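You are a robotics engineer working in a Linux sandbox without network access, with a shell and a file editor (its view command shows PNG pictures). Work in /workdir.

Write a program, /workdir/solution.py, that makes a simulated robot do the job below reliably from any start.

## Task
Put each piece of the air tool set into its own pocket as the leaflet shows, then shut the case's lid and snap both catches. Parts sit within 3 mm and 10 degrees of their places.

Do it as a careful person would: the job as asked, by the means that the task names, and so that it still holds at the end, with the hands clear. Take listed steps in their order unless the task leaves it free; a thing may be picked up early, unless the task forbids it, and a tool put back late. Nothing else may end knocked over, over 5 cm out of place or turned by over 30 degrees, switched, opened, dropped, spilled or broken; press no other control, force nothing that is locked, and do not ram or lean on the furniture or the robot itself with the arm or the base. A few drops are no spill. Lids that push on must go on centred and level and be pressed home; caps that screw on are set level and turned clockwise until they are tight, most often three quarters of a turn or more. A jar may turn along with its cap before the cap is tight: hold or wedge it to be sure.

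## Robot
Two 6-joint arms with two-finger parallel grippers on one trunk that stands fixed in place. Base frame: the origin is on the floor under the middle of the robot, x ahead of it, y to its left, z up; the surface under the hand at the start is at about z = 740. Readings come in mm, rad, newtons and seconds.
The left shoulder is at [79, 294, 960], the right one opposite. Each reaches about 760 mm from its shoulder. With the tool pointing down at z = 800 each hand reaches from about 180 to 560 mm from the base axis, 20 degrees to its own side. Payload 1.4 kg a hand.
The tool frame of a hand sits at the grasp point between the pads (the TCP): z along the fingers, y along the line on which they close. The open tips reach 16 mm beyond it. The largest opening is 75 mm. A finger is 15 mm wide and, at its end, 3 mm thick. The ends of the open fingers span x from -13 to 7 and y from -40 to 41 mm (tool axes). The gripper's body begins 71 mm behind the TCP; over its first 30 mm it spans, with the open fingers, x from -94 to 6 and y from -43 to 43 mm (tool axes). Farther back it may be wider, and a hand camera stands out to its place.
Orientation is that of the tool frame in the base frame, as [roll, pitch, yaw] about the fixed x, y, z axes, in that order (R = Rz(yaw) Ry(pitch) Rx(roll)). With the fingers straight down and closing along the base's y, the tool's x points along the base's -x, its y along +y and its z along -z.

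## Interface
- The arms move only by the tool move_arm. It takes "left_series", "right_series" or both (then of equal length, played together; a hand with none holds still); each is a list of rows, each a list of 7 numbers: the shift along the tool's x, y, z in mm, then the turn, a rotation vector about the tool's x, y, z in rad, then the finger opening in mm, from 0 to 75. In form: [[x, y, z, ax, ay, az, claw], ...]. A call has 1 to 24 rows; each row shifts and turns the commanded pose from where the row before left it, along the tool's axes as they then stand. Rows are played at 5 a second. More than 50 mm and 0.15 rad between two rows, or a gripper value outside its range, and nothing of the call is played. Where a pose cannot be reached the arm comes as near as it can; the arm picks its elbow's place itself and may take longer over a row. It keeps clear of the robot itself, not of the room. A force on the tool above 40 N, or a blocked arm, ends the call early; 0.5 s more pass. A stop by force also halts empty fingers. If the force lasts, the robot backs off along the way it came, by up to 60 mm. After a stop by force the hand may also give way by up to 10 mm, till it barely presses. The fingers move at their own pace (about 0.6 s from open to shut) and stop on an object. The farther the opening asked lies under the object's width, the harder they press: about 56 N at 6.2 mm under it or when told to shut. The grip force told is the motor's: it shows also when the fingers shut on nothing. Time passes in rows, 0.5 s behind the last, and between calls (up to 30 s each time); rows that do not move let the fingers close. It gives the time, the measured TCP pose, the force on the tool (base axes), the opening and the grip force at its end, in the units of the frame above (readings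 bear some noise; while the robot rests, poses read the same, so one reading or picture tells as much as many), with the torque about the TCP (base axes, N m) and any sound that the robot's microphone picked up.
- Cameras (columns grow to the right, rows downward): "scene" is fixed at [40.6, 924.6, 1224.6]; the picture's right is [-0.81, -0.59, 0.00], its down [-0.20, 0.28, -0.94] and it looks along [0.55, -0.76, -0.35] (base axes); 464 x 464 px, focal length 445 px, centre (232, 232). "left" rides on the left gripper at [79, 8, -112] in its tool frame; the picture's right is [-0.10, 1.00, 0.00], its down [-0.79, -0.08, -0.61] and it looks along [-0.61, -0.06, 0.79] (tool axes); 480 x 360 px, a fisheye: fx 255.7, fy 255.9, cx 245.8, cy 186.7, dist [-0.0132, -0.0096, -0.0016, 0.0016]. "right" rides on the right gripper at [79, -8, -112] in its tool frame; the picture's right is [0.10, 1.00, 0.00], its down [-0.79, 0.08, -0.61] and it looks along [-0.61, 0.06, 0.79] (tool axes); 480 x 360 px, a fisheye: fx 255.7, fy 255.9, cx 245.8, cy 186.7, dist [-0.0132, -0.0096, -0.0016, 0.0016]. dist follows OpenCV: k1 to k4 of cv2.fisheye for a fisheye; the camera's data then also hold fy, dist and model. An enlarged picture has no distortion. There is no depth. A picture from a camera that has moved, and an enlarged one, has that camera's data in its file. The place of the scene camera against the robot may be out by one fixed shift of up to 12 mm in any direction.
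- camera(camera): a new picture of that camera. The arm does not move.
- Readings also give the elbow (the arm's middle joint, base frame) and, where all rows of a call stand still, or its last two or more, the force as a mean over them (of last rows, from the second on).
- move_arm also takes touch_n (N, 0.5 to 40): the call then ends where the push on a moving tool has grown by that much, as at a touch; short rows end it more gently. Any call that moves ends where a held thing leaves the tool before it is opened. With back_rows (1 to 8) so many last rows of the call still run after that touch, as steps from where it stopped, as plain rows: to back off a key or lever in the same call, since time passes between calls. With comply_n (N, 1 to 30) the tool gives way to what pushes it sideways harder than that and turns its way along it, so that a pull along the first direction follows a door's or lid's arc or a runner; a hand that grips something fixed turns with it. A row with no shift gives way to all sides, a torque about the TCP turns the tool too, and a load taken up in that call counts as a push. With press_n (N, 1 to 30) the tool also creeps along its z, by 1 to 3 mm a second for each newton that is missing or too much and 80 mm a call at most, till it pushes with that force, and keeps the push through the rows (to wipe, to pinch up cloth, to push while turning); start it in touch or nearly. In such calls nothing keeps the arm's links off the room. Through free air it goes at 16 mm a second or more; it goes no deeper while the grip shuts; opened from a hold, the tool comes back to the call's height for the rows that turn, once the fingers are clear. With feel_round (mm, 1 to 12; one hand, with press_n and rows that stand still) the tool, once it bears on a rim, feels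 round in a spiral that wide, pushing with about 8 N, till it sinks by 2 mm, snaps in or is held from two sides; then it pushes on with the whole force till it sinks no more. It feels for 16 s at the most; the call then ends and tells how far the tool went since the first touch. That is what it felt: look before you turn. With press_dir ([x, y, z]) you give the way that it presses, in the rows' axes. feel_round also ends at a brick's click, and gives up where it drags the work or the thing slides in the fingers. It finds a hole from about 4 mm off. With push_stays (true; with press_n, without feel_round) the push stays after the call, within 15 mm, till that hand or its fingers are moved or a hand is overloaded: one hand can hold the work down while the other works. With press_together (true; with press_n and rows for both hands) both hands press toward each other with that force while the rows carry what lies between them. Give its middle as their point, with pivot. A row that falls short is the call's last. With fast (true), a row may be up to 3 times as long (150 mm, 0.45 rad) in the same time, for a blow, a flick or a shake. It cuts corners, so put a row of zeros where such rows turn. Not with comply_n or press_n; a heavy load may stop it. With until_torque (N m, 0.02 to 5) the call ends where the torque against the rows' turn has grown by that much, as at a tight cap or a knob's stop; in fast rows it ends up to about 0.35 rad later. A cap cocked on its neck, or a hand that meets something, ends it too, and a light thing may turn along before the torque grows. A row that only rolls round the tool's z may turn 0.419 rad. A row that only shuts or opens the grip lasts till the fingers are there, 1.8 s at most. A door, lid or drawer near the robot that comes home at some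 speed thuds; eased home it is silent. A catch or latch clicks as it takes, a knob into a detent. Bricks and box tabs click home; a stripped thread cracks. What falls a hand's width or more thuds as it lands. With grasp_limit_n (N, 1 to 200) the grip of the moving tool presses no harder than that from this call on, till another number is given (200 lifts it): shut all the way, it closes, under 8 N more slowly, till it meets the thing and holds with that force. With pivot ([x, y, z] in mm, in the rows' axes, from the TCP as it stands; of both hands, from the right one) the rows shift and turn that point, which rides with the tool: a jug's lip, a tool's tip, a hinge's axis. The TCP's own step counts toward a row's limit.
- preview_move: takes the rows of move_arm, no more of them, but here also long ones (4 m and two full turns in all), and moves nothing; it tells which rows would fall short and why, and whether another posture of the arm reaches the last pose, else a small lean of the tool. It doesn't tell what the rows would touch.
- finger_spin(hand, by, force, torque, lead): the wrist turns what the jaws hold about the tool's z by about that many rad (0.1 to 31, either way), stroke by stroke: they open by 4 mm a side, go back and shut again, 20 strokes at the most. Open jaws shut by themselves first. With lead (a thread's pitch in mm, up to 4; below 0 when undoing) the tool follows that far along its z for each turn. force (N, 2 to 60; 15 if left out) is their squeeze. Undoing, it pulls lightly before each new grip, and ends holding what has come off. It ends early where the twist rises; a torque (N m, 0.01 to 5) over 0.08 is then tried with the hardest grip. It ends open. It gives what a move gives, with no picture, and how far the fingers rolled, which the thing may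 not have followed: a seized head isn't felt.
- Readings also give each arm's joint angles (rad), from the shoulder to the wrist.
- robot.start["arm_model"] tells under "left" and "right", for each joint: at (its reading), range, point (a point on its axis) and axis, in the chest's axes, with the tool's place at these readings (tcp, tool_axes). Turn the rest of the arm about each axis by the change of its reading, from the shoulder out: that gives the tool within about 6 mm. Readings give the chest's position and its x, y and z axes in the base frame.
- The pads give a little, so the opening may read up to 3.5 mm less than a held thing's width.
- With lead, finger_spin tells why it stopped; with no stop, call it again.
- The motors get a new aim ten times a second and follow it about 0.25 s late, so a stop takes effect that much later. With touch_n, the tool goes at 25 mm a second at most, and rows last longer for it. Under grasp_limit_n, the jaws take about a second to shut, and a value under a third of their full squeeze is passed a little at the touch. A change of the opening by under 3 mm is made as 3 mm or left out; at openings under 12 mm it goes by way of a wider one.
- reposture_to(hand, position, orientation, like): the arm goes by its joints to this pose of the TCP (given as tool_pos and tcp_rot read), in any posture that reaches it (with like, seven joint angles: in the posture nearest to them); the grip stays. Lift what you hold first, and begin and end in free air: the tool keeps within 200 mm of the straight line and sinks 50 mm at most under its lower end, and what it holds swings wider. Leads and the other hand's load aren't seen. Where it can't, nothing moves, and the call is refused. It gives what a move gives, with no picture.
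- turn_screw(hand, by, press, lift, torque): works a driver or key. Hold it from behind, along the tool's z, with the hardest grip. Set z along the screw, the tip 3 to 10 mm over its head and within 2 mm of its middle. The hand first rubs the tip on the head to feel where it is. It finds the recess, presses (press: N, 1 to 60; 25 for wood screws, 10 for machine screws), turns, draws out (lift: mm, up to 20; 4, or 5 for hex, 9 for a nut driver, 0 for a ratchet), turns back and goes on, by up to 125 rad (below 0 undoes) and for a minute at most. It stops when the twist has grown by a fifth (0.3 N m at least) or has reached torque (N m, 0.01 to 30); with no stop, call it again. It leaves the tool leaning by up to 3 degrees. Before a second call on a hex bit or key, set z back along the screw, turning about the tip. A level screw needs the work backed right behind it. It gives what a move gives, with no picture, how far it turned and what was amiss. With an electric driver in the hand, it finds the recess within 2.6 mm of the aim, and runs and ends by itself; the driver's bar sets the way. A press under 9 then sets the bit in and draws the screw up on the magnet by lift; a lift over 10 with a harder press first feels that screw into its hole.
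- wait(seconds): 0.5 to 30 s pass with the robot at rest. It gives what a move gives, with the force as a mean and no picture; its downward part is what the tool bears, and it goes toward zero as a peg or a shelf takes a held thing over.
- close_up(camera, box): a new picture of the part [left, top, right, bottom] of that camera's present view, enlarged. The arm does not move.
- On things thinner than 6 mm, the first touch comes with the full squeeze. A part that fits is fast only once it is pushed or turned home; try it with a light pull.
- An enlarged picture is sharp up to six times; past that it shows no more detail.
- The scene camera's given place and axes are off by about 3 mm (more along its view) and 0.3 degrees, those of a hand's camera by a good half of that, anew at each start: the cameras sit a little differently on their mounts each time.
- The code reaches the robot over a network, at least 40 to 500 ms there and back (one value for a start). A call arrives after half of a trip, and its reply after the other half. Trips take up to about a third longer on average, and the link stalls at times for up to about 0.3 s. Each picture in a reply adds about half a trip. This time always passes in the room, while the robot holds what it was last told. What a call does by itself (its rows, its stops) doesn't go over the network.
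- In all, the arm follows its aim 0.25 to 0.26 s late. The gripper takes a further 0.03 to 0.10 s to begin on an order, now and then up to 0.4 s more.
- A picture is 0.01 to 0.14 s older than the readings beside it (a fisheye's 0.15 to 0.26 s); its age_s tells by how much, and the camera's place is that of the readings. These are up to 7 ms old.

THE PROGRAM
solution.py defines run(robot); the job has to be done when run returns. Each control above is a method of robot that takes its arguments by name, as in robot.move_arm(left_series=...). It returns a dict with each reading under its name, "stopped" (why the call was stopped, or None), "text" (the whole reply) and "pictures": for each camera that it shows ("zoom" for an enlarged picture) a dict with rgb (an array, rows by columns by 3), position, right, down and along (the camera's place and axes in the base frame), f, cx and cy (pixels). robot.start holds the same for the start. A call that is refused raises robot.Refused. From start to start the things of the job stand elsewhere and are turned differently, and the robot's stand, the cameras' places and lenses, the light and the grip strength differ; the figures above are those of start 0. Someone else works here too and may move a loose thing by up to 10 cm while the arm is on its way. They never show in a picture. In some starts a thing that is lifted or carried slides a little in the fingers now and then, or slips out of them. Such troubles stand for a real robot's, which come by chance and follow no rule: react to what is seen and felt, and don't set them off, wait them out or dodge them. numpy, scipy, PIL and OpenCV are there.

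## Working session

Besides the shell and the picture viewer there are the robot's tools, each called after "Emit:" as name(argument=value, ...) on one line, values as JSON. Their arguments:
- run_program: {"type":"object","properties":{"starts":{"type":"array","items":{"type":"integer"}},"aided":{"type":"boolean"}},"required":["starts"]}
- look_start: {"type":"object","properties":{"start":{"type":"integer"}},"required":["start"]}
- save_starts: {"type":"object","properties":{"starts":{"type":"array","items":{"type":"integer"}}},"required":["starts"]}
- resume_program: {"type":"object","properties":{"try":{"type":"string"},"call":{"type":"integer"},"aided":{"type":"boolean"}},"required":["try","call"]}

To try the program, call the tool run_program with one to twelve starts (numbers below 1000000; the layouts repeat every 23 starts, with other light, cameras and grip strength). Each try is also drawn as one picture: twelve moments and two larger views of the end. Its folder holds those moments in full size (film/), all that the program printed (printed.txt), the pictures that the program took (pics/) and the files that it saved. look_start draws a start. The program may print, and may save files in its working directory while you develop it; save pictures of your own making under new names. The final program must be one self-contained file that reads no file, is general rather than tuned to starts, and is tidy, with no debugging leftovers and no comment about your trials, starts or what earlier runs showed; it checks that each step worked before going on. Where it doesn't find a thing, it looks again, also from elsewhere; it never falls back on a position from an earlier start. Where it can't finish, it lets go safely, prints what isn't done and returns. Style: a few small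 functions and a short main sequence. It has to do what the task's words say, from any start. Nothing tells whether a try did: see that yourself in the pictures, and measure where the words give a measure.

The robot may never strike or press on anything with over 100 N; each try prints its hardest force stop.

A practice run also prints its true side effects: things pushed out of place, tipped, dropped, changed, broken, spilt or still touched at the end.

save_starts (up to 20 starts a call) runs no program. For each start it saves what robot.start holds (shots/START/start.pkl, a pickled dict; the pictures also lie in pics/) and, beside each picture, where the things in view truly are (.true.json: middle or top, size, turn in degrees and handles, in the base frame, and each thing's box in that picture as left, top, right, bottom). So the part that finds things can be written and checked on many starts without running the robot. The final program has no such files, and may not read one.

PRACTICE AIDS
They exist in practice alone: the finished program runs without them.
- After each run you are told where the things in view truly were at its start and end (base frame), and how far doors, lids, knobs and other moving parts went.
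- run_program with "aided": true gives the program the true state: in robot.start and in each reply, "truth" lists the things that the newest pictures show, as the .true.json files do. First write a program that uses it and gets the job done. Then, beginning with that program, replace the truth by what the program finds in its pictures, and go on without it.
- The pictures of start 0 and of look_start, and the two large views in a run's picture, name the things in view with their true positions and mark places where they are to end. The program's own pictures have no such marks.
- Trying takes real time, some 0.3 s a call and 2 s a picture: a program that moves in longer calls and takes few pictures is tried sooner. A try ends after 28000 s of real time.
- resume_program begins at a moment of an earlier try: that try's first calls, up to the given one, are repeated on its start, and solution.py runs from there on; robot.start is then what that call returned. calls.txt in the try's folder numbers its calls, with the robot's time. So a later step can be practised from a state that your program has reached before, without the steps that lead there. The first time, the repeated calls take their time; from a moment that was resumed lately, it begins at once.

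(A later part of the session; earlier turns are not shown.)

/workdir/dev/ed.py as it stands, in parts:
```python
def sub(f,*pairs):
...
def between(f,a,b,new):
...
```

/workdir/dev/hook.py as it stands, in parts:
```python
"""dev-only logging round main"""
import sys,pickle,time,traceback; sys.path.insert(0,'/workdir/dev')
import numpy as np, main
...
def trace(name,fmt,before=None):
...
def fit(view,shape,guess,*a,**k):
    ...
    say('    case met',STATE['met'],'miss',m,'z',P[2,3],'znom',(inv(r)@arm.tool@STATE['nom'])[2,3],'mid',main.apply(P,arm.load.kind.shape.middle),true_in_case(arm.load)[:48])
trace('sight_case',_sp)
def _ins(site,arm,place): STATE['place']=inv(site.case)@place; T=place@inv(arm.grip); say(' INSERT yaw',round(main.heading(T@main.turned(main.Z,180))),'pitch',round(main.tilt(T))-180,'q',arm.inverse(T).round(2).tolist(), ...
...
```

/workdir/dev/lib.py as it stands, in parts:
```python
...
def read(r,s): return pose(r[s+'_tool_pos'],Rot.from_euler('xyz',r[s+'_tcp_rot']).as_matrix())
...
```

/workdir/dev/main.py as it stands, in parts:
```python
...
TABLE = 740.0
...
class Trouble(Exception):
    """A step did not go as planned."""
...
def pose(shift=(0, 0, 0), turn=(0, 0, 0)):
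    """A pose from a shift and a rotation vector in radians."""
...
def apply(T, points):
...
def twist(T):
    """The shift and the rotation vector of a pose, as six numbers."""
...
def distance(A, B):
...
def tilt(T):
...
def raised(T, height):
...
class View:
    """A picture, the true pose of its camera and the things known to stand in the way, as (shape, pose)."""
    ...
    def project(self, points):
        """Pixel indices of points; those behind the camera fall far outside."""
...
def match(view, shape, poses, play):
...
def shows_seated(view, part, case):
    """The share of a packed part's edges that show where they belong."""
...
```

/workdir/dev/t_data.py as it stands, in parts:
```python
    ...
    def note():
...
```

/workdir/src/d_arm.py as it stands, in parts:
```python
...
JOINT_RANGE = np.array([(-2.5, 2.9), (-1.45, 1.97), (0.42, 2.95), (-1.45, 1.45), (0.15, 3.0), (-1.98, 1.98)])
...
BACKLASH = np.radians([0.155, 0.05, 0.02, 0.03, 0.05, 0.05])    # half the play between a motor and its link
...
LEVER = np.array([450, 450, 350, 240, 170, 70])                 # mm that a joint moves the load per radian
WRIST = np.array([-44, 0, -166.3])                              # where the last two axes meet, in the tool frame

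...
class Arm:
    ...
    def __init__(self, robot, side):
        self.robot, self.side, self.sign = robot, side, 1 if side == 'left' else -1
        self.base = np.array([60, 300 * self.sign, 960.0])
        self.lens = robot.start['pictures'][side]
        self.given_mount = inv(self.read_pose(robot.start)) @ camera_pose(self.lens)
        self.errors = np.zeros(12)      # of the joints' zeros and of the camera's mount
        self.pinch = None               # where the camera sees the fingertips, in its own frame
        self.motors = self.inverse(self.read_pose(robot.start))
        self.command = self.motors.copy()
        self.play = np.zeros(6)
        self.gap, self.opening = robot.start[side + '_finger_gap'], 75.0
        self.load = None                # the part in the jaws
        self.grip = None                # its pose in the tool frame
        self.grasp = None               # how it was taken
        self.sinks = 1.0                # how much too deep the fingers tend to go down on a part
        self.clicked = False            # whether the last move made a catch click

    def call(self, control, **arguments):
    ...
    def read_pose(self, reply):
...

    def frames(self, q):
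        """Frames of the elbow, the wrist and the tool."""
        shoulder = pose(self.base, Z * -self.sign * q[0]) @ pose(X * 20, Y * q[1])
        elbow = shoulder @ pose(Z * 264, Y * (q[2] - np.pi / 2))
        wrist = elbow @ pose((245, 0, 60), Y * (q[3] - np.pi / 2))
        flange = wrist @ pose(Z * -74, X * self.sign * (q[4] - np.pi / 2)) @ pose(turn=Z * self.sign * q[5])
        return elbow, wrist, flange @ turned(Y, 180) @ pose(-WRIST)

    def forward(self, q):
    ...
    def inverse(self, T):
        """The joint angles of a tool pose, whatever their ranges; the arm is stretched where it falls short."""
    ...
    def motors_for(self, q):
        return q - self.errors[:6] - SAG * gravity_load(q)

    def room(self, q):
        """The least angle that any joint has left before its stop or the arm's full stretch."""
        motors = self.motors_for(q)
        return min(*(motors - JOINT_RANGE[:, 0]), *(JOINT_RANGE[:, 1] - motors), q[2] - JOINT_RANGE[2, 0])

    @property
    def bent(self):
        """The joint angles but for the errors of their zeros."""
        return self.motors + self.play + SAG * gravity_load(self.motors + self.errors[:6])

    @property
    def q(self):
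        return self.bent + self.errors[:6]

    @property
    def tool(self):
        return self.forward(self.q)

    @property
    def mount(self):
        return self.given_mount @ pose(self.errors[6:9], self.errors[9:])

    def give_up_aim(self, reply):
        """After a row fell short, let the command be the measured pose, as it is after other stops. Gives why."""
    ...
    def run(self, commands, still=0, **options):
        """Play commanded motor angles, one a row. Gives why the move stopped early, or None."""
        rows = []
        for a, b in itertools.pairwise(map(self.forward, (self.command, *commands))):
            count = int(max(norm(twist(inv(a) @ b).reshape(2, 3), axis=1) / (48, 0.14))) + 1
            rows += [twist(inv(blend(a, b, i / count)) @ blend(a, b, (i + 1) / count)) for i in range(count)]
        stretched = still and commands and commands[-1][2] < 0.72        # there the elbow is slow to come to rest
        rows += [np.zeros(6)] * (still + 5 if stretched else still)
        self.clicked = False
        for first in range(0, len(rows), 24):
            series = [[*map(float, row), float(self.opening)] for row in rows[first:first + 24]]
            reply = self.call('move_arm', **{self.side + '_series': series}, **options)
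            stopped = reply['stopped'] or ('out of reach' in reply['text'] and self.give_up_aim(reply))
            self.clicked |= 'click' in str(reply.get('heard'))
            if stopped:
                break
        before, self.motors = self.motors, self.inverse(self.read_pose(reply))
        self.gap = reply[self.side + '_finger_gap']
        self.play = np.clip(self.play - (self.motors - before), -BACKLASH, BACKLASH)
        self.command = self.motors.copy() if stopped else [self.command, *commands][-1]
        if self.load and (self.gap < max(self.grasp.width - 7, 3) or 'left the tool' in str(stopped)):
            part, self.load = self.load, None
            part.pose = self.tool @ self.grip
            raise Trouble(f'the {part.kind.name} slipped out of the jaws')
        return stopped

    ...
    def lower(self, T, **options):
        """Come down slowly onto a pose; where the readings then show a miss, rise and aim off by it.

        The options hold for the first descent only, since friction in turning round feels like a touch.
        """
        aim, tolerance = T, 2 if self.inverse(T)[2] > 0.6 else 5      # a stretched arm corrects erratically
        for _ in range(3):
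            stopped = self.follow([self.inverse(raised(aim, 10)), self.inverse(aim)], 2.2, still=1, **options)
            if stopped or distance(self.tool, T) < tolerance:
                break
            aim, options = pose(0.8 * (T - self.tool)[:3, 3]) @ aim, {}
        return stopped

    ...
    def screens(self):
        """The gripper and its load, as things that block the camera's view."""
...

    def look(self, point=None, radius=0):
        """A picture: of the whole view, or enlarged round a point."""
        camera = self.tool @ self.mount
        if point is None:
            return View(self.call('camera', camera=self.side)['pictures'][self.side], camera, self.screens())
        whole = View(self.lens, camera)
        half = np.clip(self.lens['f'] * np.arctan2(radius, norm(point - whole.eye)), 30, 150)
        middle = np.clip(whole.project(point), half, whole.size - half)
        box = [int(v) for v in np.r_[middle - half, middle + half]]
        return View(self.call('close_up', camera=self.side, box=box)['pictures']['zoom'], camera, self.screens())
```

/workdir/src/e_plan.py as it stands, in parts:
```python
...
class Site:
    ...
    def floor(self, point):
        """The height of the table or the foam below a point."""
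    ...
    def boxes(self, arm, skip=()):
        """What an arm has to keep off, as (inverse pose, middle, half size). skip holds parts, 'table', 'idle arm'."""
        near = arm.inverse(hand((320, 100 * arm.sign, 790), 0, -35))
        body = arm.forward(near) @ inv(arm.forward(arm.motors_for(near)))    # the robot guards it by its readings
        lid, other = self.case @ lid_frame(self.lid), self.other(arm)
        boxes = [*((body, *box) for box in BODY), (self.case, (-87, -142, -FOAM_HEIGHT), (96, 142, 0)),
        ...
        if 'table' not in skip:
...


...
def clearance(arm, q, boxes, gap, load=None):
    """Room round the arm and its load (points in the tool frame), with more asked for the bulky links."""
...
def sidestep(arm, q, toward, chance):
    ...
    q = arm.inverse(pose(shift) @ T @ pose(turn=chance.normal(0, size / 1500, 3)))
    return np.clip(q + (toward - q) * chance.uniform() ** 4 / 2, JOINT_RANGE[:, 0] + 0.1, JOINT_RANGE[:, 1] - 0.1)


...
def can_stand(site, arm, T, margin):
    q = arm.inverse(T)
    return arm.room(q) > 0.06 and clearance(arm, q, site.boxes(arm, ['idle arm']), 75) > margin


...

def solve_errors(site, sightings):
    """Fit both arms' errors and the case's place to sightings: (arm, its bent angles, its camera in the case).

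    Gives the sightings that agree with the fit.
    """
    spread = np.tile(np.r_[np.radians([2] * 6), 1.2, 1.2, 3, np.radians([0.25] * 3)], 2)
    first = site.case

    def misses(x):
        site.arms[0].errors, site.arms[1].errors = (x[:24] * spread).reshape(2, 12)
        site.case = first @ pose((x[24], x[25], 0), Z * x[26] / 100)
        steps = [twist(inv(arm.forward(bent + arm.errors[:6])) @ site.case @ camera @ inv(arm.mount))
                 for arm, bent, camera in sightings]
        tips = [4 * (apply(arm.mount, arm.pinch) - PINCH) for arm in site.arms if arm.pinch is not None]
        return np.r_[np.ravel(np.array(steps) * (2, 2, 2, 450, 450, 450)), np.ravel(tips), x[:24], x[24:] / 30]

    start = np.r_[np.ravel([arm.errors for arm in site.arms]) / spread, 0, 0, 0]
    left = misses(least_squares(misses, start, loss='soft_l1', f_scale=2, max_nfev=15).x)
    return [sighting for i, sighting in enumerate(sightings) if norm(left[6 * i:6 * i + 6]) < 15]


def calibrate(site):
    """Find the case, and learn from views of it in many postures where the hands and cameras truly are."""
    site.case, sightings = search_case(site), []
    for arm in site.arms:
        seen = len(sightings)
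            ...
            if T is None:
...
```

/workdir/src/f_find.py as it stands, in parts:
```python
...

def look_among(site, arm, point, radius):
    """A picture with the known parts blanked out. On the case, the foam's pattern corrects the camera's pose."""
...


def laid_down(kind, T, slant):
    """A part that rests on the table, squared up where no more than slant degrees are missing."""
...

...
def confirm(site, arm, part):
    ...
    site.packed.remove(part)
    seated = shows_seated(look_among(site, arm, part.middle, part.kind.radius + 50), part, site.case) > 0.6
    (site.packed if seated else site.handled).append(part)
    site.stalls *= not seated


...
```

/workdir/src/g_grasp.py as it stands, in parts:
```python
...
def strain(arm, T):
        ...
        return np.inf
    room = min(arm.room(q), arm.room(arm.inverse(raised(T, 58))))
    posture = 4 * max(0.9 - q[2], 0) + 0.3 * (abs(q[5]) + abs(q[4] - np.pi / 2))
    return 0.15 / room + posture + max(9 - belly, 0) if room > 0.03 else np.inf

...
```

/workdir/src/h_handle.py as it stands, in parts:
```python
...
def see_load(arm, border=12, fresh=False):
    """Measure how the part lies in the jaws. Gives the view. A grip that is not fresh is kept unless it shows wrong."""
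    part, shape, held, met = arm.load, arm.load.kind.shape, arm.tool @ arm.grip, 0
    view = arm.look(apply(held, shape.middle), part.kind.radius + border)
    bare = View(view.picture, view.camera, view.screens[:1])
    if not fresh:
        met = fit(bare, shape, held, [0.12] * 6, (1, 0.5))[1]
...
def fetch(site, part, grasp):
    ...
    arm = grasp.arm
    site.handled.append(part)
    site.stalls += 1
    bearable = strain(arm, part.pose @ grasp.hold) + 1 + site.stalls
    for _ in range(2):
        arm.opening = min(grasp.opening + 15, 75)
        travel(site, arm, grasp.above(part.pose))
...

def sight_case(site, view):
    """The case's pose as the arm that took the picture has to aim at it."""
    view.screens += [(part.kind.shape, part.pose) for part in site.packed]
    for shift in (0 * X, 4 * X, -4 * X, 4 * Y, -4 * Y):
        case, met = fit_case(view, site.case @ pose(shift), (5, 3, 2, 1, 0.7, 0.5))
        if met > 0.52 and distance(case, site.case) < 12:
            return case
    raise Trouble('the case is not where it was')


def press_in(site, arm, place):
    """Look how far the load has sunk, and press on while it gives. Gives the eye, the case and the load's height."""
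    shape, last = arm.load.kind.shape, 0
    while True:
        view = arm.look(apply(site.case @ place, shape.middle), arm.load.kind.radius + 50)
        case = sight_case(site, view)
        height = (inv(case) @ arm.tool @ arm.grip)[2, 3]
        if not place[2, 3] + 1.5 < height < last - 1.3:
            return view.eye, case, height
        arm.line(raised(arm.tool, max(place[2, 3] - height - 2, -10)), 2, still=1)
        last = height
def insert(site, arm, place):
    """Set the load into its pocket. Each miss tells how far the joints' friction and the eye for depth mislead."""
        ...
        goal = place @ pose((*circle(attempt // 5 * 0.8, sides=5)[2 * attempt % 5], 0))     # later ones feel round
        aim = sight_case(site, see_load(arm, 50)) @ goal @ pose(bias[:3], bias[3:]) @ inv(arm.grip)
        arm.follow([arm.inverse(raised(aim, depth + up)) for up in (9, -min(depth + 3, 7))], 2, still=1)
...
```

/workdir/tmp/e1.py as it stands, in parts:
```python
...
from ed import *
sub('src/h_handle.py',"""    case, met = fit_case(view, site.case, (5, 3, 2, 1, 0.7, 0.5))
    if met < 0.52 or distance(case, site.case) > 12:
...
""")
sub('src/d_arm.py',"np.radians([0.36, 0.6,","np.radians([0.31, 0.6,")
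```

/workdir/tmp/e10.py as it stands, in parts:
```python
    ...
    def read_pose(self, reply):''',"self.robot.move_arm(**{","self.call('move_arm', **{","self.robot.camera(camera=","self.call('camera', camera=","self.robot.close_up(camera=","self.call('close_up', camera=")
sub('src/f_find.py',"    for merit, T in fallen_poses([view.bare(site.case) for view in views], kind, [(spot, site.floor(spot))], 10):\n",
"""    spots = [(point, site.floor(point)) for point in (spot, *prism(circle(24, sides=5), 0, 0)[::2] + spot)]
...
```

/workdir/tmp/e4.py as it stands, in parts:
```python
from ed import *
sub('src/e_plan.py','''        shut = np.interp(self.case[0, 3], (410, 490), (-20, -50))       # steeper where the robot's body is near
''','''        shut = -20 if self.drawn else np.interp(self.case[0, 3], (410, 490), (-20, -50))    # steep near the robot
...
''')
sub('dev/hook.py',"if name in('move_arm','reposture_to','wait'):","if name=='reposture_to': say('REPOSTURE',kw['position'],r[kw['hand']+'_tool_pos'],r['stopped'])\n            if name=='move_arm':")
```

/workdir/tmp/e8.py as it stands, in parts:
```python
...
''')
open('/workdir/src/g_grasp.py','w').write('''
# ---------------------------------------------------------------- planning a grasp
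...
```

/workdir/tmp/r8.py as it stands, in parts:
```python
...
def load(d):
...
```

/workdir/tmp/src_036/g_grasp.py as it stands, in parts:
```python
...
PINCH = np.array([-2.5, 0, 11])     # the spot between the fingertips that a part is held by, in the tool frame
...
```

```bash
cd /workdir; cat > tmp/r9.py <<'EOF'
import pickle,glob,numpy as np,sys,re
np.set_printoptions(precision=1,suppress=True,linewidth=220)
for d in sorted(glob.glob('runs/05[13]_*')+glob.glob('runs/04[0-9]_*')+glob.glob('runs/050_*')):
    try: log=pickle.load(open(d+'/log.pkl','rb')); notes=open(d+'/notes.txt').read().split('\n')
    except Exception as e: continue
    mv=[e for e in log if e['kind']=='move']
    picks=[(int(re.match(r'\[(\d+)',l).group(1)),l) for l in notes if 'PICK' in l]
    for i,e in enumerate(mv):
        if e['kw'].get('grasp_limit_n')==40:
            side='left' if 'left_series' in e['kw'] else 'right'; el=e['r'][side+'_joint angles'][3]
            p=[l for n,l in picks if e['n']-12<n<e['n']]
            if el<0.82 and p:
                dz=np.array(e['r'][side+'_tool_pos'])-mv[i-1]['r'][side+'_tool_pos']
                print(d[5:],int(d.split('start')[1].split('_')[0])%23,e['n'],'elbow %.2f'%el,'gap',e['r'][side+'_finger_gap'],'moved',dz,re.sub(' +',' ',p[-1].split('PICK')[1]).split(' t ')[0])
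EOF
./py tmp/r9.py
```

```text
041_start24 1 402 elbow 0.65 gap 47.5 moved [1.4 0.2 1.4]  dial gauge right [673.3 20.4 752.1] z0 -0.07 yaw 45 pitch -56 tilt 1 w 50
051_start47 1 317 elbow 0.68 gap 47.2 moved [ 0.1 -0.6 -2.1]  dial gauge right [674.3 24.1 752.1] z0 -0.10 yaw 45 pitch -57 tilt 1 w 50
051_start50 4 262 elbow 0.63 gap 9.5 moved [ 0.9  0.3 -1.7]  steel nipple right [ 772.5 -347.9 760.5] z0 0.00 yaw -23 pitch -60 tilt 1 w 10.70
051_start54 8 153 elbow 0.66 gap 22.4 moved [-0.9 -0.1 -0.3]  blow gun left [546.5 309.7 750.9] z0 -0.14 yaw -74 pitch -15 tilt 0 w 21.70
051_start59 13 243 elbow 0.76 gap 7.0 moved [-0.1  0.7  0. ]  blow gun left [705.3 255.5 750.9] z0 0.03 yaw -37 pitch -37 tilt 0 w 7.80
051_start59 13 257 elbow 0.76 gap 22.3 moved [ 0.7 -0.4 -0.1]  blow gun left [553.7 304. 751. ] z0 -0.03 yaw -75 pitch -28 tilt 0 w 21.70
051_start61 15 359 elbow 0.75 gap 23.9 moved [-0.1  0.  -1.1]  quick coupler right [ 705.9 -164.3 762. ] z0 0.00 yaw 10 pitch -43 tilt 1 w 25.40
051_start64 18 284 elbow 0.79 gap 46.7 moved [-0.1  0.3 -0.1]  tape roll right [ 672.3 -545.8 749. ] z0 0.00 yaw -20 pitch -44 tilt 1 w 48
051_start65 19 160 elbow 0.66 gap 22.3 moved [ 0.1 -0.1 -1.4]  blow gun left [672.7 313.1 750.9] z0 -0.10 yaw -25 pitch -37 tilt 1 w 21.70
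051_start66 20 93 elbow 0.77 gap 31.4 moved [-0.9  0.5 -1.8]  elbow connector left [571.5 149.8 748.2] z0 -0.00 yaw -93 pitch -37 tilt 0 w 32
051_start66 20 333 elbow 0.79 gap 24.0 moved [ 1.  -0.3  1.3]  quick coupler left [648.7 -14.8 762. ] z0 -0.00 yaw -60 pitch -53 tilt 0 w 25.40
051_start67 21 82 elbow 0.80 gap 48.5 moved [0.8 0.4 0.5]  straight connector left [698.1 69.8 748.2] z0 -0.05 yaw -7 pitch -50 tilt 0 w 48
051_start67 21 245 elbow 0.82 gap 12.6 moved [ 0.   0.3 -0.3]  blow gun left [638.5 310.1 751. ] z0 0.05 yaw 38 pitch -28 tilt 0 w 7.80
051_start67 21 283 elbow 0.79 gap 15.3 moved [-0.6  0.  -2.4]  steel nipple right [ 687.8 -334.6 760.5] z0 0.00 yaw 6 pitch -37 tilt 0 w 16.40
051_start67 21 449 elbow 0.69 gap 24.1 moved [ 0.5 -0.2 -0.9]  quick coupler right [ 754.7 -393.1 762. ] z0 0.00 yaw -9 pitch -54 tilt 1 w 25.40
053_start70 1 328 elbow 0.33 gap 0.0 moved [ 0.5  0.5 -7.5]  dial gauge right [686.2 25.7 752. ] z0 -0.02 yaw 52 pitch -56 tilt 1 w 50
053_start70 1 380 elbow 0.45 gap 8.6 moved [ 1.   0.9 -6.5]  dial gauge right [685.5 32.6 752. ] z0 -0.03 yaw 52 pitch -56 tilt 1 w 50
053_start70 1 489 elbow 0.53 gap 10.9 moved [-0.2 -0.3 -6.7]  dial gauge right [697.6 56.4 752. ] z0 0.03 yaw 40 pitch -59 tilt 1 w 50
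053_start70 1 702 elbow 0.64 gap 47.2 moved [ 0.1 -0.2  0.1]  dial gauge left [715.1 73.8 752. ] z0 0.06 yaw -48 pitch -54 tilt 0 w 50
053_start71 2 151 elbow 0.71 gap 22.4 moved [ 0.  -0.1 -0.1]  blow gun left [598.1 467.5 750.9] z0 0.10 yaw 38 pitch -28 tilt 0 w 21.70
053_start75 6 322 elbow 0.60 gap 11.8 moved [-0.7  0.3 -2. ]  hex reducer right [607.6 -86.5 755. ] z0 -0.00 yaw 85 pitch -53 tilt 0 w 13.20
053_start76 7 338 elbow 0.75 gap 47.5 moved [-0.2  0.4 -1.5]  dial gauge right [ 547.9 -250. 752. ] z0 0.05 yaw -33 pitch 0 tilt 0 w 50
053_start84 15 404 elbow 0.73 gap 23.9 moved [ 0.6  0.1 -1. ]  quick coupler right [ 708.2 -163.2 762. ] z0 -0.00 yaw 10 pitch -44 tilt 0 w 25.40
053_start87 18 360 elbow 0.77 gap 46.2 moved [ 0.5 -0.3 -2.5]  tape roll right [ 671.7 -544.9 749. ] z0 0.00 yaw -20 pitch -44 tilt 0 w 48
053_start88 19 158 elbow 0.72 gap 22.2 moved [0.9 0.3 0.1]  blow gun left [672. 313.4 751. ] z0 -0.18 yaw -25 pitch -37 tilt 0 w 21.70
053_start88 19 288 elbow 0.64 gap 47.8 moved [ 0.9 -0.1 -0.8]  dial gauge right [ 728.3 -106.4 752.1] z0 -0.05 yaw 30 pitch -54 tilt 1 w 50
053_start90 21 352 elbow 0.79 gap 15.2 moved [-0.1  0.  -0.6]  steel nipple right [ 687.9 -330.4 760.5] z0 -0.00 yaw 9 pitch -37 tilt 0 w 16.40
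053_start90 21 609 elbow 0.69 gap 24.0 moved [0.4 0.4 0.1]  quick coupler right [ 755.1 -391.7 762. ] z0 0.00 yaw -10 pitch -54 tilt 0 w 25.40
```

```bash
cd /workdir; cp -r src tmp/src_053; cat > tmp/e2.py <<'EOF'
import sys; sys.path.insert(0,'/workdir/dev')
from ed import *
sub('src/d_arm.py',
"""WRIST = np""","""STRETCHED = 0.72                                                # with less bend the elbow is slow and erratic
WRIST = np""",
"""        self.base = np.array([60, 300 * self.sign, 960.0])
""","""        self.shoulder = np.array([60, 300 * self.sign, 960.0])
""",
"""        self.errors = np.zeros(12)      # of the joints' zeros and of the camera's mount
""","""        self.errors = np.zeros(15)      # of the joints' zeros, of the camera's mount and of the readings' origin
""",
"""    def frames(self, q):
""","""    def note(self, reply):
        before, self.motors = self.motors, self.inverse(pose(self.shift) @ self.read_pose(reply))
        self.gap = reply[self.side + '_finger_gap']
        self.play = np.clip(self.play - (self.motors - before), -BACKLASH, BACKLASH)

    def frames(self, q):
""",
"""    def room(self, q):
""","""    def reading(self, q):
        \"\"\"The tool pose that is read at joint angles.\"\"\"
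        return pose(-self.shift) @ self.forward(self.motors_for(q))

    def elbow(self, T):
        \"\"\"The elbow's angle at a tool pose, with or without the shift of the readings, whichever is straighter.\"\"\"
        return min(self.inverse(T)[2], self.inverse(pose(self.shift) @ T)[2])

    def room(self, q):
""",
"""    @property
    def bent(self):
""","""    @property
    def shift(self):
        return self.errors[12:]

    @property
    def base(self):
        return self.shoulder + self.shift

    @property
    def bent(self):
""",
"pose(self.errors[6:9], self.errors[9:])","pose(self.errors[6:9], self.errors[9:12])",
"""        stretched = still and commands and commands[-1][2] < 0.72        # there the elbow is slow to come to rest
        rows += [np.zeros(6)] * (still + 5 if stretched else still)
""","""        rows += [np.zeros(6)] * (still + 5 if still and commands and commands[-1][2] < STRETCHED else still)
""",
"""        before, self.motors = self.motors, self.inverse(self.read_pose(reply))
        self.gap = reply[self.side + '_finger_gap']
        self.play = np.clip(self.play - (self.motors - before), -BACKLASH, BACKLASH)
        self.command""","""        self.note(reply)
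        self.command""",
"2 if self.inverse(T)[2] > 0.6 else 5      # a stretched arm corrects erratically","2 if self.elbow(T) > STRETCHED - 0.1 else 5",
)
between('src/d_arm.py',"    def look(self, point=None",None,'''    def box(self, point, radius):
        """The square of the camera's picture that holds a ball."""
        whole = View(self.lens, self.tool @ self.mount)
        half = np.clip(self.lens['f'] * np.arctan2(radius, norm(point - whole.eye)), 30, 150)
        middle = np.clip(whole.project(point), half, whole.size - half)
        return [int(v) for v in np.r_[middle - half, middle + half]]

    def look(self, point=None, radius=0):
        """A picture taken with the arm at rest: of the whole view, or enlarged round a point."""
        control, name, more = ('close_up', 'zoom', {'box': self.box(point, radius)}) if radius else (
            'camera', self.side, {})
        for _ in range(4):
            before, reply = self.tool, self.call(control, camera=self.side, **more)
            self.note(reply)
            if distance(before, self.tool) < 1.5:
                break
        return View(reply['pictures'][name], self.tool @ self.mount, self.screens())
''')
sub('src/e_plan.py',
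"body = arm.forward(near) @ inv(arm.forward(arm.motors_for(near)))    # the robot","body = arm.forward(near) @ inv(arm.reading(near))       # the robot",
"""    return np.clip(q + (toward - q) * chance.uniform() ** 4 / 2, JOINT_RANGE[:, 0] + 0.1, JOINT_RANGE[:, 1] - 0.1)
""","""    q[2] = max(q[2], STRETCHED)
    return np.clip(q + (toward - q) * chance.uniform() ** 4 / 2, JOINT_RANGE[:, 0] + 0.1, JOINT_RANGE[:, 1] - 0.1)
""",
"""    return arm.room(q) > 0.06 and clearance(arm, q, site.boxes(arm, ['idle arm']), 75) > margin
""","""    return (arm.room(q) > 0.06 and arm.elbow(T) > STRETCHED
            and clearance(arm, q, site.boxes(arm, ['idle arm']), 75) > margin)
""")
between('src/e_plan.py',"def solve_errors","def calibrate",'''def solve_errors(site, sightings):
    """Fit both arms' errors and the case's place to sightings: (arm, its bent angles, its camera in the case).

    Gives the sightings that agree with the fit.
    """
    spread = np.tile(np.r_[np.radians([1, 1, 1, 3, 3, 3]), 1.2, 1.2, 3, np.radians([0.25] * 3), 15, 15, 5], 2)
    first = site.case

    def misses(x):
        site.arms[0].errors, site.arms[1].errors = (x[:30] * spread).reshape(2, 15)
        site.case = first @ pose((x[30], x[31], 0), Z * x[32] / 100)
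        rows = []
        for arm, bent, camera in sightings:
            tool = arm.forward(q := bent + arm.errors[:6])
            rows += [twist(inv(tool) @ site.case @ camera @ inv(arm.mount)) * (2, 2, 2, 450, 450, 450),
                     (tool - arm.reading(q))[:3, 3] / 25]       # the fingertips lie near where they are read
        rows += [4 * (apply(arm.mount, arm.pinch) - PINCH) for arm in site.arms if arm.pinch is not None]
        return np.concatenate([*rows, x[:30], x[30:] / 30])

    start = np.r_[np.ravel([arm.errors for arm in site.arms]) / spread, 0, 0, 0]
    left = misses(least_squares(misses, start, loss='soft_l1', f_scale=2, max_nfev=15).x)
    return [sighting for i, sighting in enumerate(sightings) if norm(left[9 * i:9 * i + 6]) < 15]


''')
sub('src/g_grasp.py',
"""    room = min(arm.room(q), arm.room(arm.inverse(raised(T, 58))))
    posture = 4 * max(0.9 - q[2], 0) + 0.3 * (abs(q[5]) + abs(q[4] - np.pi / 2))
""","""    room, elbow = min(arm.room(q), arm.room(arm.inverse(raised(T, 58)))), arm.elbow(T)
    posture = 4 * max(0.9 - elbow, 0) + 30 * max(STRETCHED - elbow, 0) + 0.3 * (abs(q[5]) + abs(q[4] - np.pi / 2))
""")
between('src/f_find.py',"def look_among","def laid_down",'''def sight_case(site, view):
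    """The case's pose as the arm that took the picture has to aim at it, or None where it does not show there."""
    filled = [(part.kind.shape, site.case @ part.seat) for part in {*site.packed, *site.handled} if part.has_seat]
    view = View(view.picture, view.camera, view.screens + filled)
    for shift in (0 * X, 4 * X, -4 * X, 4 * Y, -4 * Y):
        case, met = fit(view, None, site.case @ pose(shift), (5, 5, 5, 1, 1, 1), (5, 3, 2, 1, 0.7, 0.5))
        if met > 0.4 and distance(case, site.case) < 12 and tilt(case) < 2:
            return case
    return None


def look_among(site, arm, point, radius):
    """A picture with the known parts blanked out. On the case, the foam's pattern corrects the camera's pose."""
    view = arm.look(point, radius)
    case = sight_case(site, view) if site.floor(point) > TABLE else None
    camera = view.camera if case is None else site.case @ inv(case) @ view.camera
    return View(view.picture, camera, view.screens + [(part.kind.shape, part.pose) for part in site.loose + site.packed])


'''.replace("if part.has_seat","if part.seat is not None"))
sub('src/f_find.py',"""    seated = shows_seated(look_among(site, arm, part.middle, part.kind.radius + 50), part, site.case) > 0.6
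    (site.packed if seated else site.handled).append(part)
    site.stalls *= not seated
""","""    site.handled.append(part)
    if shows_seated(look_among(site, arm, part.middle, part.kind.radius + 50), part, site.case) > 0.6:
        site.packed.append(part)
        site.stalls = 0
""")
between('src/h_handle.py',"def sight_case","def press_in",'''def case_in(site, view):
    case = sight_case(site, view)
    if case is None:
        raise Trouble('the case is not where it was')
    return case


''')
sub('src/h_handle.py',"case = sight_case(site, view)\n        height","case = case_in(site, view)\n        height","aim = sight_case(site, see_load","aim = case_in(site, see_load",
"""    part, shape, held, met = arm.load, arm.load.kind.shape, arm.tool @ arm.grip, 0
    view = arm.look(apply(held, shape.middle), part.kind.radius + border)
    bare = View(view.picture, view.camera, view.screens[:1])
""","""    part, shape = arm.load, arm.load.kind.shape
    view = arm.look(apply(arm.tool @ arm.grip, shape.middle), part.kind.radius + border)
    bare, held, met = View(view.picture, view.camera, view.screens[:1]), arm.tool @ arm.grip, 0
""")
sub('dev/hook.py',"trace('sight_case',_sp)","trace('case_in',_sp)")
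EOF
./py tmp/e2.py; python3 build.py dev t_full; awk 'length>120{print FILENAME": "FNR}' src/*.py; grep -n "\.look(" src/*.py; sed -n 20,36p src/d_arm.py
```

```text
2066 lines
src/f_find.py: 83
src/f_find.py: 97
src/e_plan.py:224:            view = arm.look()
src/e_plan.py:238:            view = arm.look(middle, radius)
src/e_plan.py:256:    view = arm.look(apply(arm.tool, (20, 0, 45)), 65)
src/e_plan.py:303:            view = arm.look(site.case[:3, 3], 165)
src/f_find.py:5:    view = arm.look(np.asarray(point, float), radius)
src/f_find.py:12:    return look_at_table(site, arm, part.middle, radius) if part.stands else arm.look(part.middle, radius)
src/f_find.py:94:    view = arm.look(point, radius)
src/h_handle.py:16:    view = arm.look(apply(arm.tool @ arm.grip, shape.middle), part.kind.radius + border)
src/h_handle.py:107:        view = arm.look(apply(site.case @ place, shape.middle), arm.load.kind.radius + 50)
src/i_lid.py:21:    view = arm.look(apply(lid, TAB), 45)
def camera_pose(picture):
    axes = np.c_[picture['right'], picture['down'], picture['along']]
    return pose(picture['position'], Rotation.from_matrix(axes).as_rotvec())


class Arm:
    """One arm with its gripper and camera. Joint angles q are true ones; only the motors' are read and commanded."""

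    def __init__(self, robot, side):
        self.robot, self.side, self.sign = robot, side, 1 if side == 'left' else -1
        self.shoulder = np.array([60, 300 * self.sign, 960.0])
        self.lens = robot.start['pictures'][side]
        self.given_mount = inv(self.read_pose(robot.start)) @ camera_pose(self.lens)
        self.errors = np.zeros(15)      # of the joints' zeros, of the camera's mount and of the readings' origin
        self.pinch = None               # where the camera sees the fingertips, in its own frame
        self.motors = self.inverse(self.read_pose(robot.start))
        self.command = self.motors.copy()
```

```bash
cd /workdir && awk 'length>120 {print FILENAME": "FNR}' src/*.py; wc -l src/*.py; cat src/a_base.py src/d_arm.py
```

```text
src/f_find.py: 83
src/f_find.py: 97
    89 src/a_base.py
   278 src/b_models.py
   368 src/c_vision.py
   218 src/d_arm.py
   313 src/e_plan.py
   174 src/f_find.py
   145 src/g_grasp.py
   145 src/h_handle.py
   146 src/i_lid.py
   190 src/j_main.py
  2066 total
"""Pack the air tool set into its case, shut the lid and snap both catches.

Lengths are in mm. A pose is a 4 x 4 matrix, in the base frame unless its use says otherwise.
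"""
import contextlib
import itertools
import math
from dataclasses import dataclass, field, replace

import cv2
import numpy as np
from numpy.linalg import inv, norm
from scipy import fft
from scipy.ndimage import map_coordinates
from scipy.optimize import least_squares
from scipy.spatial import ConvexHull
from scipy.spatial.transform import Rotation

TABLE = 740.0
X, Y, Z = np.eye(3)


class Trouble(Exception):
    """A step did not go as planned."""


# ---------------------------------------------------------------- geometry

def pose(shift=(0, 0, 0), turn=(0, 0, 0)):
    """A pose from a shift and a rotation vector in radians."""
    angle = math.hypot(*turn)
    x, y, z = (float(part) / (angle or 1) for part in turn)
    c, s, k = math.cos(angle), math.sin(angle), 1 - math.cos(angle)
    return np.array([(x * x * k + c, x * y * k - z * s, x * z * k + y * s, shift[0]),
                     (x * y * k + z * s, y * y * k + c, y * z * k - x * s, shift[1]),
                     (x * z * k - y * s, y * z * k + x * s, z * z * k + c, shift[2]), (0, 0, 0, 1)], float)


def turned(axis, degrees):
    return pose(turn=axis * math.radians(degrees))


def apply(T, points):
    return np.asarray(points, float) @ T[:3, :3].T + T[:3, 3]


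def twist(T):
    """The shift and the rotation vector of a pose, as six numbers."""
    return np.r_[T[:3, 3], cv2.Rodrigues(T[:3, :3])[0].ravel()]


def blend(A, B, share):
    """The pose that share of the straight way from A to B."""
    step = twist(inv(A) @ B) * share
    return A @ pose(step[:3], step[3:])


def distance(A, B):
    return norm(A[:3, 3] - B[:3, 3])


def merit_of(entry):
    return entry[0]


def heading(T):
    return np.degrees(np.arctan2(T[1, 0], T[0, 0]))


def tilt(T):
    return np.degrees(np.arccos(np.clip(T[2, 2], -1, 1)))


def unit(vectors):
    return vectors / (norm(vectors, axis=-1, keepdims=True) + 1e-12)


def ramp(value, low, high):
    return np.clip((value - low) / (high - low), 0, 1)


def hand(point, yaw=0, pitch=0, roll=0):
    """A tool pose. Pitch 0 points the fingers down, a negative one tips them toward the yaw; roll tips the jaws."""
    return pose(point) @ turned(Z, yaw) @ turned(X, roll) @ turned(Y, 180 + pitch)


def raised(T, height):
    return pose(Z * height) @ T


# ---------------------------------------------------------------- arms

JOINT_RANGE = np.array([(-2.5, 2.9), (-1.45, 1.97), (0.42, 2.95), (-1.45, 1.45), (0.15, 3.0), (-1.98, 1.98)])
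SAG = np.radians([0, 0.7, 0.5, 6, -4, 0])                       # bend of each joint per unit of gravity_load
BACKLASH = np.radians([0.155, 0.05, 0.02, 0.03, 0.05, 0.05])    # half the play between a motor and its link
DRAG = np.radians([0.31, 0.6, 0.45, 0.32, 0.26, 0.3])           # how far a moving link trails its command
LEVER = np.array([450, 450, 350, 240, 170, 70])                 # mm that a joint moves the load per radian
STRETCHED = 0.72                                                # with less bend the elbow is slow and erratic
WRIST = np.array([-44, 0, -166.3])                              # where the last two axes meet, in the tool frame


def gravity_load(q):
    forearm = q[1] + q[2] - np.pi / 2
    wrist = 0.153 * math.cos(forearm + q[3])
    elbow = wrist + 0.456 * math.cos(forearm) + 0.112 * math.sin(forearm)
    return np.array([0, elbow + 0.828 * math.sin(q[1]), elbow, wrist, -0.078 * math.cos(q[4]), 0])


def camera_pose(picture):
    axes = np.c_[picture['right'], picture['down'], picture['along']]
    return pose(picture['position'], Rotation.from_matrix(axes).as_rotvec())


class Arm:
    """One arm with its gripper and camera. Joint angles q are true ones; only the motors' are read and commanded."""

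    def __init__(self, robot, side):
        self.robot, self.side, self.sign = robot, side, 1 if side == 'left' else -1
        self.shoulder = np.array([60, 300 * self.sign, 960.0])
        self.lens = robot.start['pictures'][side]
        self.given_mount = inv(self.read_pose(robot.start)) @ camera_pose(self.lens)
        self.errors = np.zeros(15)      # of the joints' zeros, of the camera's mount and of the readings' origin
        self.pinch = None               # where the camera sees the fingertips, in its own frame
        self.motors = self.inverse(self.read_pose(robot.start))
        self.command = self.motors.copy()
        self.play = np.zeros(6)
        self.gap, self.opening = robot.start[side + '_finger_gap'], 75.0
        self.load = None                # the part in the jaws
        self.grip = None                # its pose in the tool frame
        self.grasp = None               # how it was taken
        self.sinks = 1.0                # how much too deep the fingers tend to go down on a part
        self.clicked = False            # whether the last move made a catch click

    def call(self, control, **arguments):
        try:
            return getattr(self.robot, control)(**arguments)
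        except self.robot.Refused as refusal:
            raise Trouble(f'the robot refused a call: {refusal}') from refusal

    def read_pose(self, reply):
        return pose(reply[self.side + '_tool_pos'],
                    Rotation.from_euler('xyz', reply[self.side + '_tcp_rot']).as_rotvec())

    def note(self, reply):
        before, self.motors = self.motors, self.inverse(pose(self.shift) @ self.read_pose(reply))
        self.gap = reply[self.side + '_finger_gap']
        self.play = np.clip(self.play - (self.motors - before), -BACKLASH, BACKLASH)

    def frames(self, q):
        """Frames of the elbow, the wrist and the tool."""
        shoulder = pose(self.base, Z * -self.sign * q[0]) @ pose(X * 20, Y * q[1])
        elbow = shoulder @ pose(Z * 264, Y * (q[2] - np.pi / 2))
        wrist = elbow @ pose((245, 0, 60), Y * (q[3] - np.pi / 2))
        flange = wrist @ pose(Z * -74, X * self.sign * (q[4] - np.pi / 2)) @ pose(turn=Z * self.sign * q[5])
        return elbow, wrist, flange @ turned(Y, 180) @ pose(-WRIST)

    def forward(self, q):
        return self.frames(q)[2]

    def inverse(self, T):
        """The joint angles of a tool pose, whatever their ranges; the arm is stretched where it falls short."""
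        x, y, z = (apply(T, WRIST) - self.base).tolist()
        azimuth = math.atan2(y, x)
        R = (pose(turn=(0, 0, -azimuth)) @ T).tolist()
        pitch, roll, spin = math.atan2(-R[0][2], -R[2][2]), math.asin(R[1][2]), math.atan2(-R[1][0], R[1][1])
        out, up = math.hypot(x, y) - 20 + 74 * math.sin(pitch), z + 74 * math.cos(pitch)
        upper, lower = 264, math.hypot(245, 60)
        bend = math.acos(min(max((out ** 2 + up ** 2 - upper ** 2 - lower ** 2) / (2 * upper * lower), -1), 1))
        shoulder = math.atan2(out, up) - math.atan2(lower * math.sin(bend), upper + lower * math.cos(bend))
        elbow = bend + math.atan2(60, 245)
        return np.array([-self.sign * azimuth, shoulder, elbow, pitch + math.pi - shoulder - elbow,
                         math.pi / 2 + self.sign * roll, self.sign * spin])

    def motors_for(self, q):
        return q - self.errors[:6] - SAG * gravity_load(q)

    def reading(self, q):
        """The tool pose that is read at joint angles."""
        return pose(-self.shift) @ self.forward(self.motors_for(q))

    def elbow(self, T):
        """The elbow's angle at a tool pose, with or without the shift of the readings, whichever is straighter."""
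        return min(self.inverse(T)[2], self.inverse(pose(self.shift) @ T)[2])

    def room(self, q):
        """The least angle that any joint has left before its stop or the arm's full stretch."""
        motors = self.motors_for(q)
        return min(*(motors - JOINT_RANGE[:, 0]), *(JOINT_RANGE[:, 1] - motors), q[2] - JOINT_RANGE[2, 0])

    @property
    def shift(self):
        return self.errors[12:]

    @property
    def base(self):
        return self.shoulder + self.shift

    @property
    def bent(self):
        """The joint angles but for the errors of their zeros."""
        return self.motors + self.play + SAG * gravity_load(self.motors + self.errors[:6])

    @property
    def q(self):
        return self.bent + self.errors[:6]

    @property
    def tool(self):
        return self.forward(self.q)

    @property
    def mount(self):
        return self.given_mount @ pose(self.errors[6:9], self.errors[9:12])

    def give_up_aim(self, reply):
        """After a row fell short, let the command be the measured pose, as it is after other stops. Gives why."""
        with contextlib.suppress(Trouble):
            self.call('reposture_to', hand=self.side, position=reply[self.side + '_tool_pos'],
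                      orientation=reply[self.side + '_tcp_rot'], like=reply[self.side + '_joint angles'])
        return 'a pose is out of reach'

    def run(self, commands, still=0, **options):
        """Play commanded motor angles, one a row. Gives why the move stopped early, or None."""
        rows = []
        for a, b in itertools.pairwise(map(self.forward, (self.command, *commands))):
            count = int(max(norm(twist(inv(a) @ b).reshape(2, 3), axis=1) / (48, 0.14))) + 1
            rows += [twist(inv(blend(a, b, i / count)) @ blend(a, b, (i + 1) / count)) for i in range(count)]
        rows += [np.zeros(6)] * (still + 5 if still and commands and commands[-1][2] < STRETCHED else still)
        self.clicked = False
        for first in range(0, len(rows), 24):
            series = [[*map(float, row), float(self.opening)] for row in rows[first:first + 24]]
            reply = self.call('move_arm', **{self.side + '_series': series}, **options)
            stopped = reply['stopped'] or ('out of reach' in reply['text'] and self.give_up_aim(reply))
            self.clicked |= 'click' in str(reply.get('heard'))
            if stopped:
                break
        self.note(reply)
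        self.command = self.motors.copy() if stopped else [self.command, *commands][-1]
        if self.load and (self.gap < max(self.grasp.width - 7, 3) or 'left the tool' in str(stopped)):
            part, self.load = self.load, None
            part.pose = self.tool @ self.grip
            raise Trouble(f'the {part.kind.name} slipped out of the jaws')
        return stopped

    def follow(self, path, pace=35, **options):
        """Go through joint angles with a gentle start and end, in rows of at most pace mm that lead the friction."""
        path = [self.q, *path]
        fine = np.vstack([np.linspace(a, b, 8, endpoint=False) for a, b in zip(path, path[1:])] + path[-1:])
        steps = np.array([twist(inv(a) @ b) for a, b in itertools.pairwise(map(self.forward, fine))])
        run = np.r_[0, np.cumsum(np.maximum(norm(steps[:, :3], axis=1), norm(steps[:, 3:], axis=1) * 320) / pace)]
        rows = np.arange(int(run[-1]) + 3)
        marks = np.cumsum(np.minimum(np.minimum(rows, rows[::-1]) + 1, 3))
        commands, last, lead = [], path[0], self.command - self.motors_for(path[0])
        for q in np.array([np.interp(marks * run[-1] / marks[-1], run, joint) for joint in fine.T]).T:
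            last, lead = q, np.clip(lead + 3 * (q - last), -DRAG, DRAG)
            commands.append(self.motors_for(q) + lead)
        return self.run(commands, **options)

    def line(self, T, pace=15, **options):
        """Move the tool straight to a pose."""
        n = int(distance(self.tool, T) / 15) + 1
        return self.follow([self.inverse(blend(self.tool, T, (i + 1) / n)) for i in range(n)], pace, **options)

    def lower(self, T, **options):
        """Come down slowly onto a pose; where the readings then show a miss, rise and aim off by it.

        The options hold for the first descent only, since friction in turning round feels like a touch.
        """
        aim, tolerance = T, 2 if self.elbow(T) > STRETCHED - 0.1 else 5
        for _ in range(3):
            stopped = self.follow([self.inverse(raised(aim, 10)), self.inverse(aim)], 2.2, still=1, **options)
            if stopped or distance(self.tool, T) < tolerance:
                break
            aim, options = pose(0.8 * (T - self.tool)[:3, 3]) @ aim, {}
        return stopped

    def nudge(self, shift, turn=(0, 0, 0)):
        """Shift the command rather than the aim, so that small steps add up until the friction gives."""
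        return self.run([self.command + self.inverse(pose(shift) @ self.tool @ pose(turn=turn)) - self.q], still=2)

    def jaws(self, opening, **options):
        self.opening = float(np.clip(opening, 0, 75))
        return self.run([], still=3, **options)

    def screens(self):
        """The gripper and its load, as things that block the camera's view."""
        solids = PALM[:1] + [finger for solid in FINGER for finger in both_fingers(solid, self.gap)]
        screens = [(Shape(*((BLACK, solid) for solid in solids)), self.tool)]
        return screens + ([(self.load.kind.shape, self.tool @ self.grip)] if self.load else [])

    def box(self, point, radius):
        """The square of the camera's picture that holds a ball."""
        whole = View(self.lens, self.tool @ self.mount)
        half = np.clip(self.lens['f'] * np.arctan2(radius, norm(point - whole.eye)), 30, 150)
        middle = np.clip(whole.project(point), half, whole.size - half)
        return [int(v) for v in np.r_[middle - half, middle + half]]

    def look(self, point=None, radius=0):
        """A picture taken with the arm at rest: of the whole view, or enlarged round a point."""
        control, name, more = ('close_up', 'zoom', {'box': self.box(point, radius)}) if radius else (
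            'camera', self.side, {})
        for _ in range(4):
            before, reply = self.tool, self.call(control, camera=self.side, **more)
            self.note(reply)
            if distance(before, self.tool) < 1.5:
                break
        return View(reply['pictures'][name], self.tool @ self.mount, self.screens())
```

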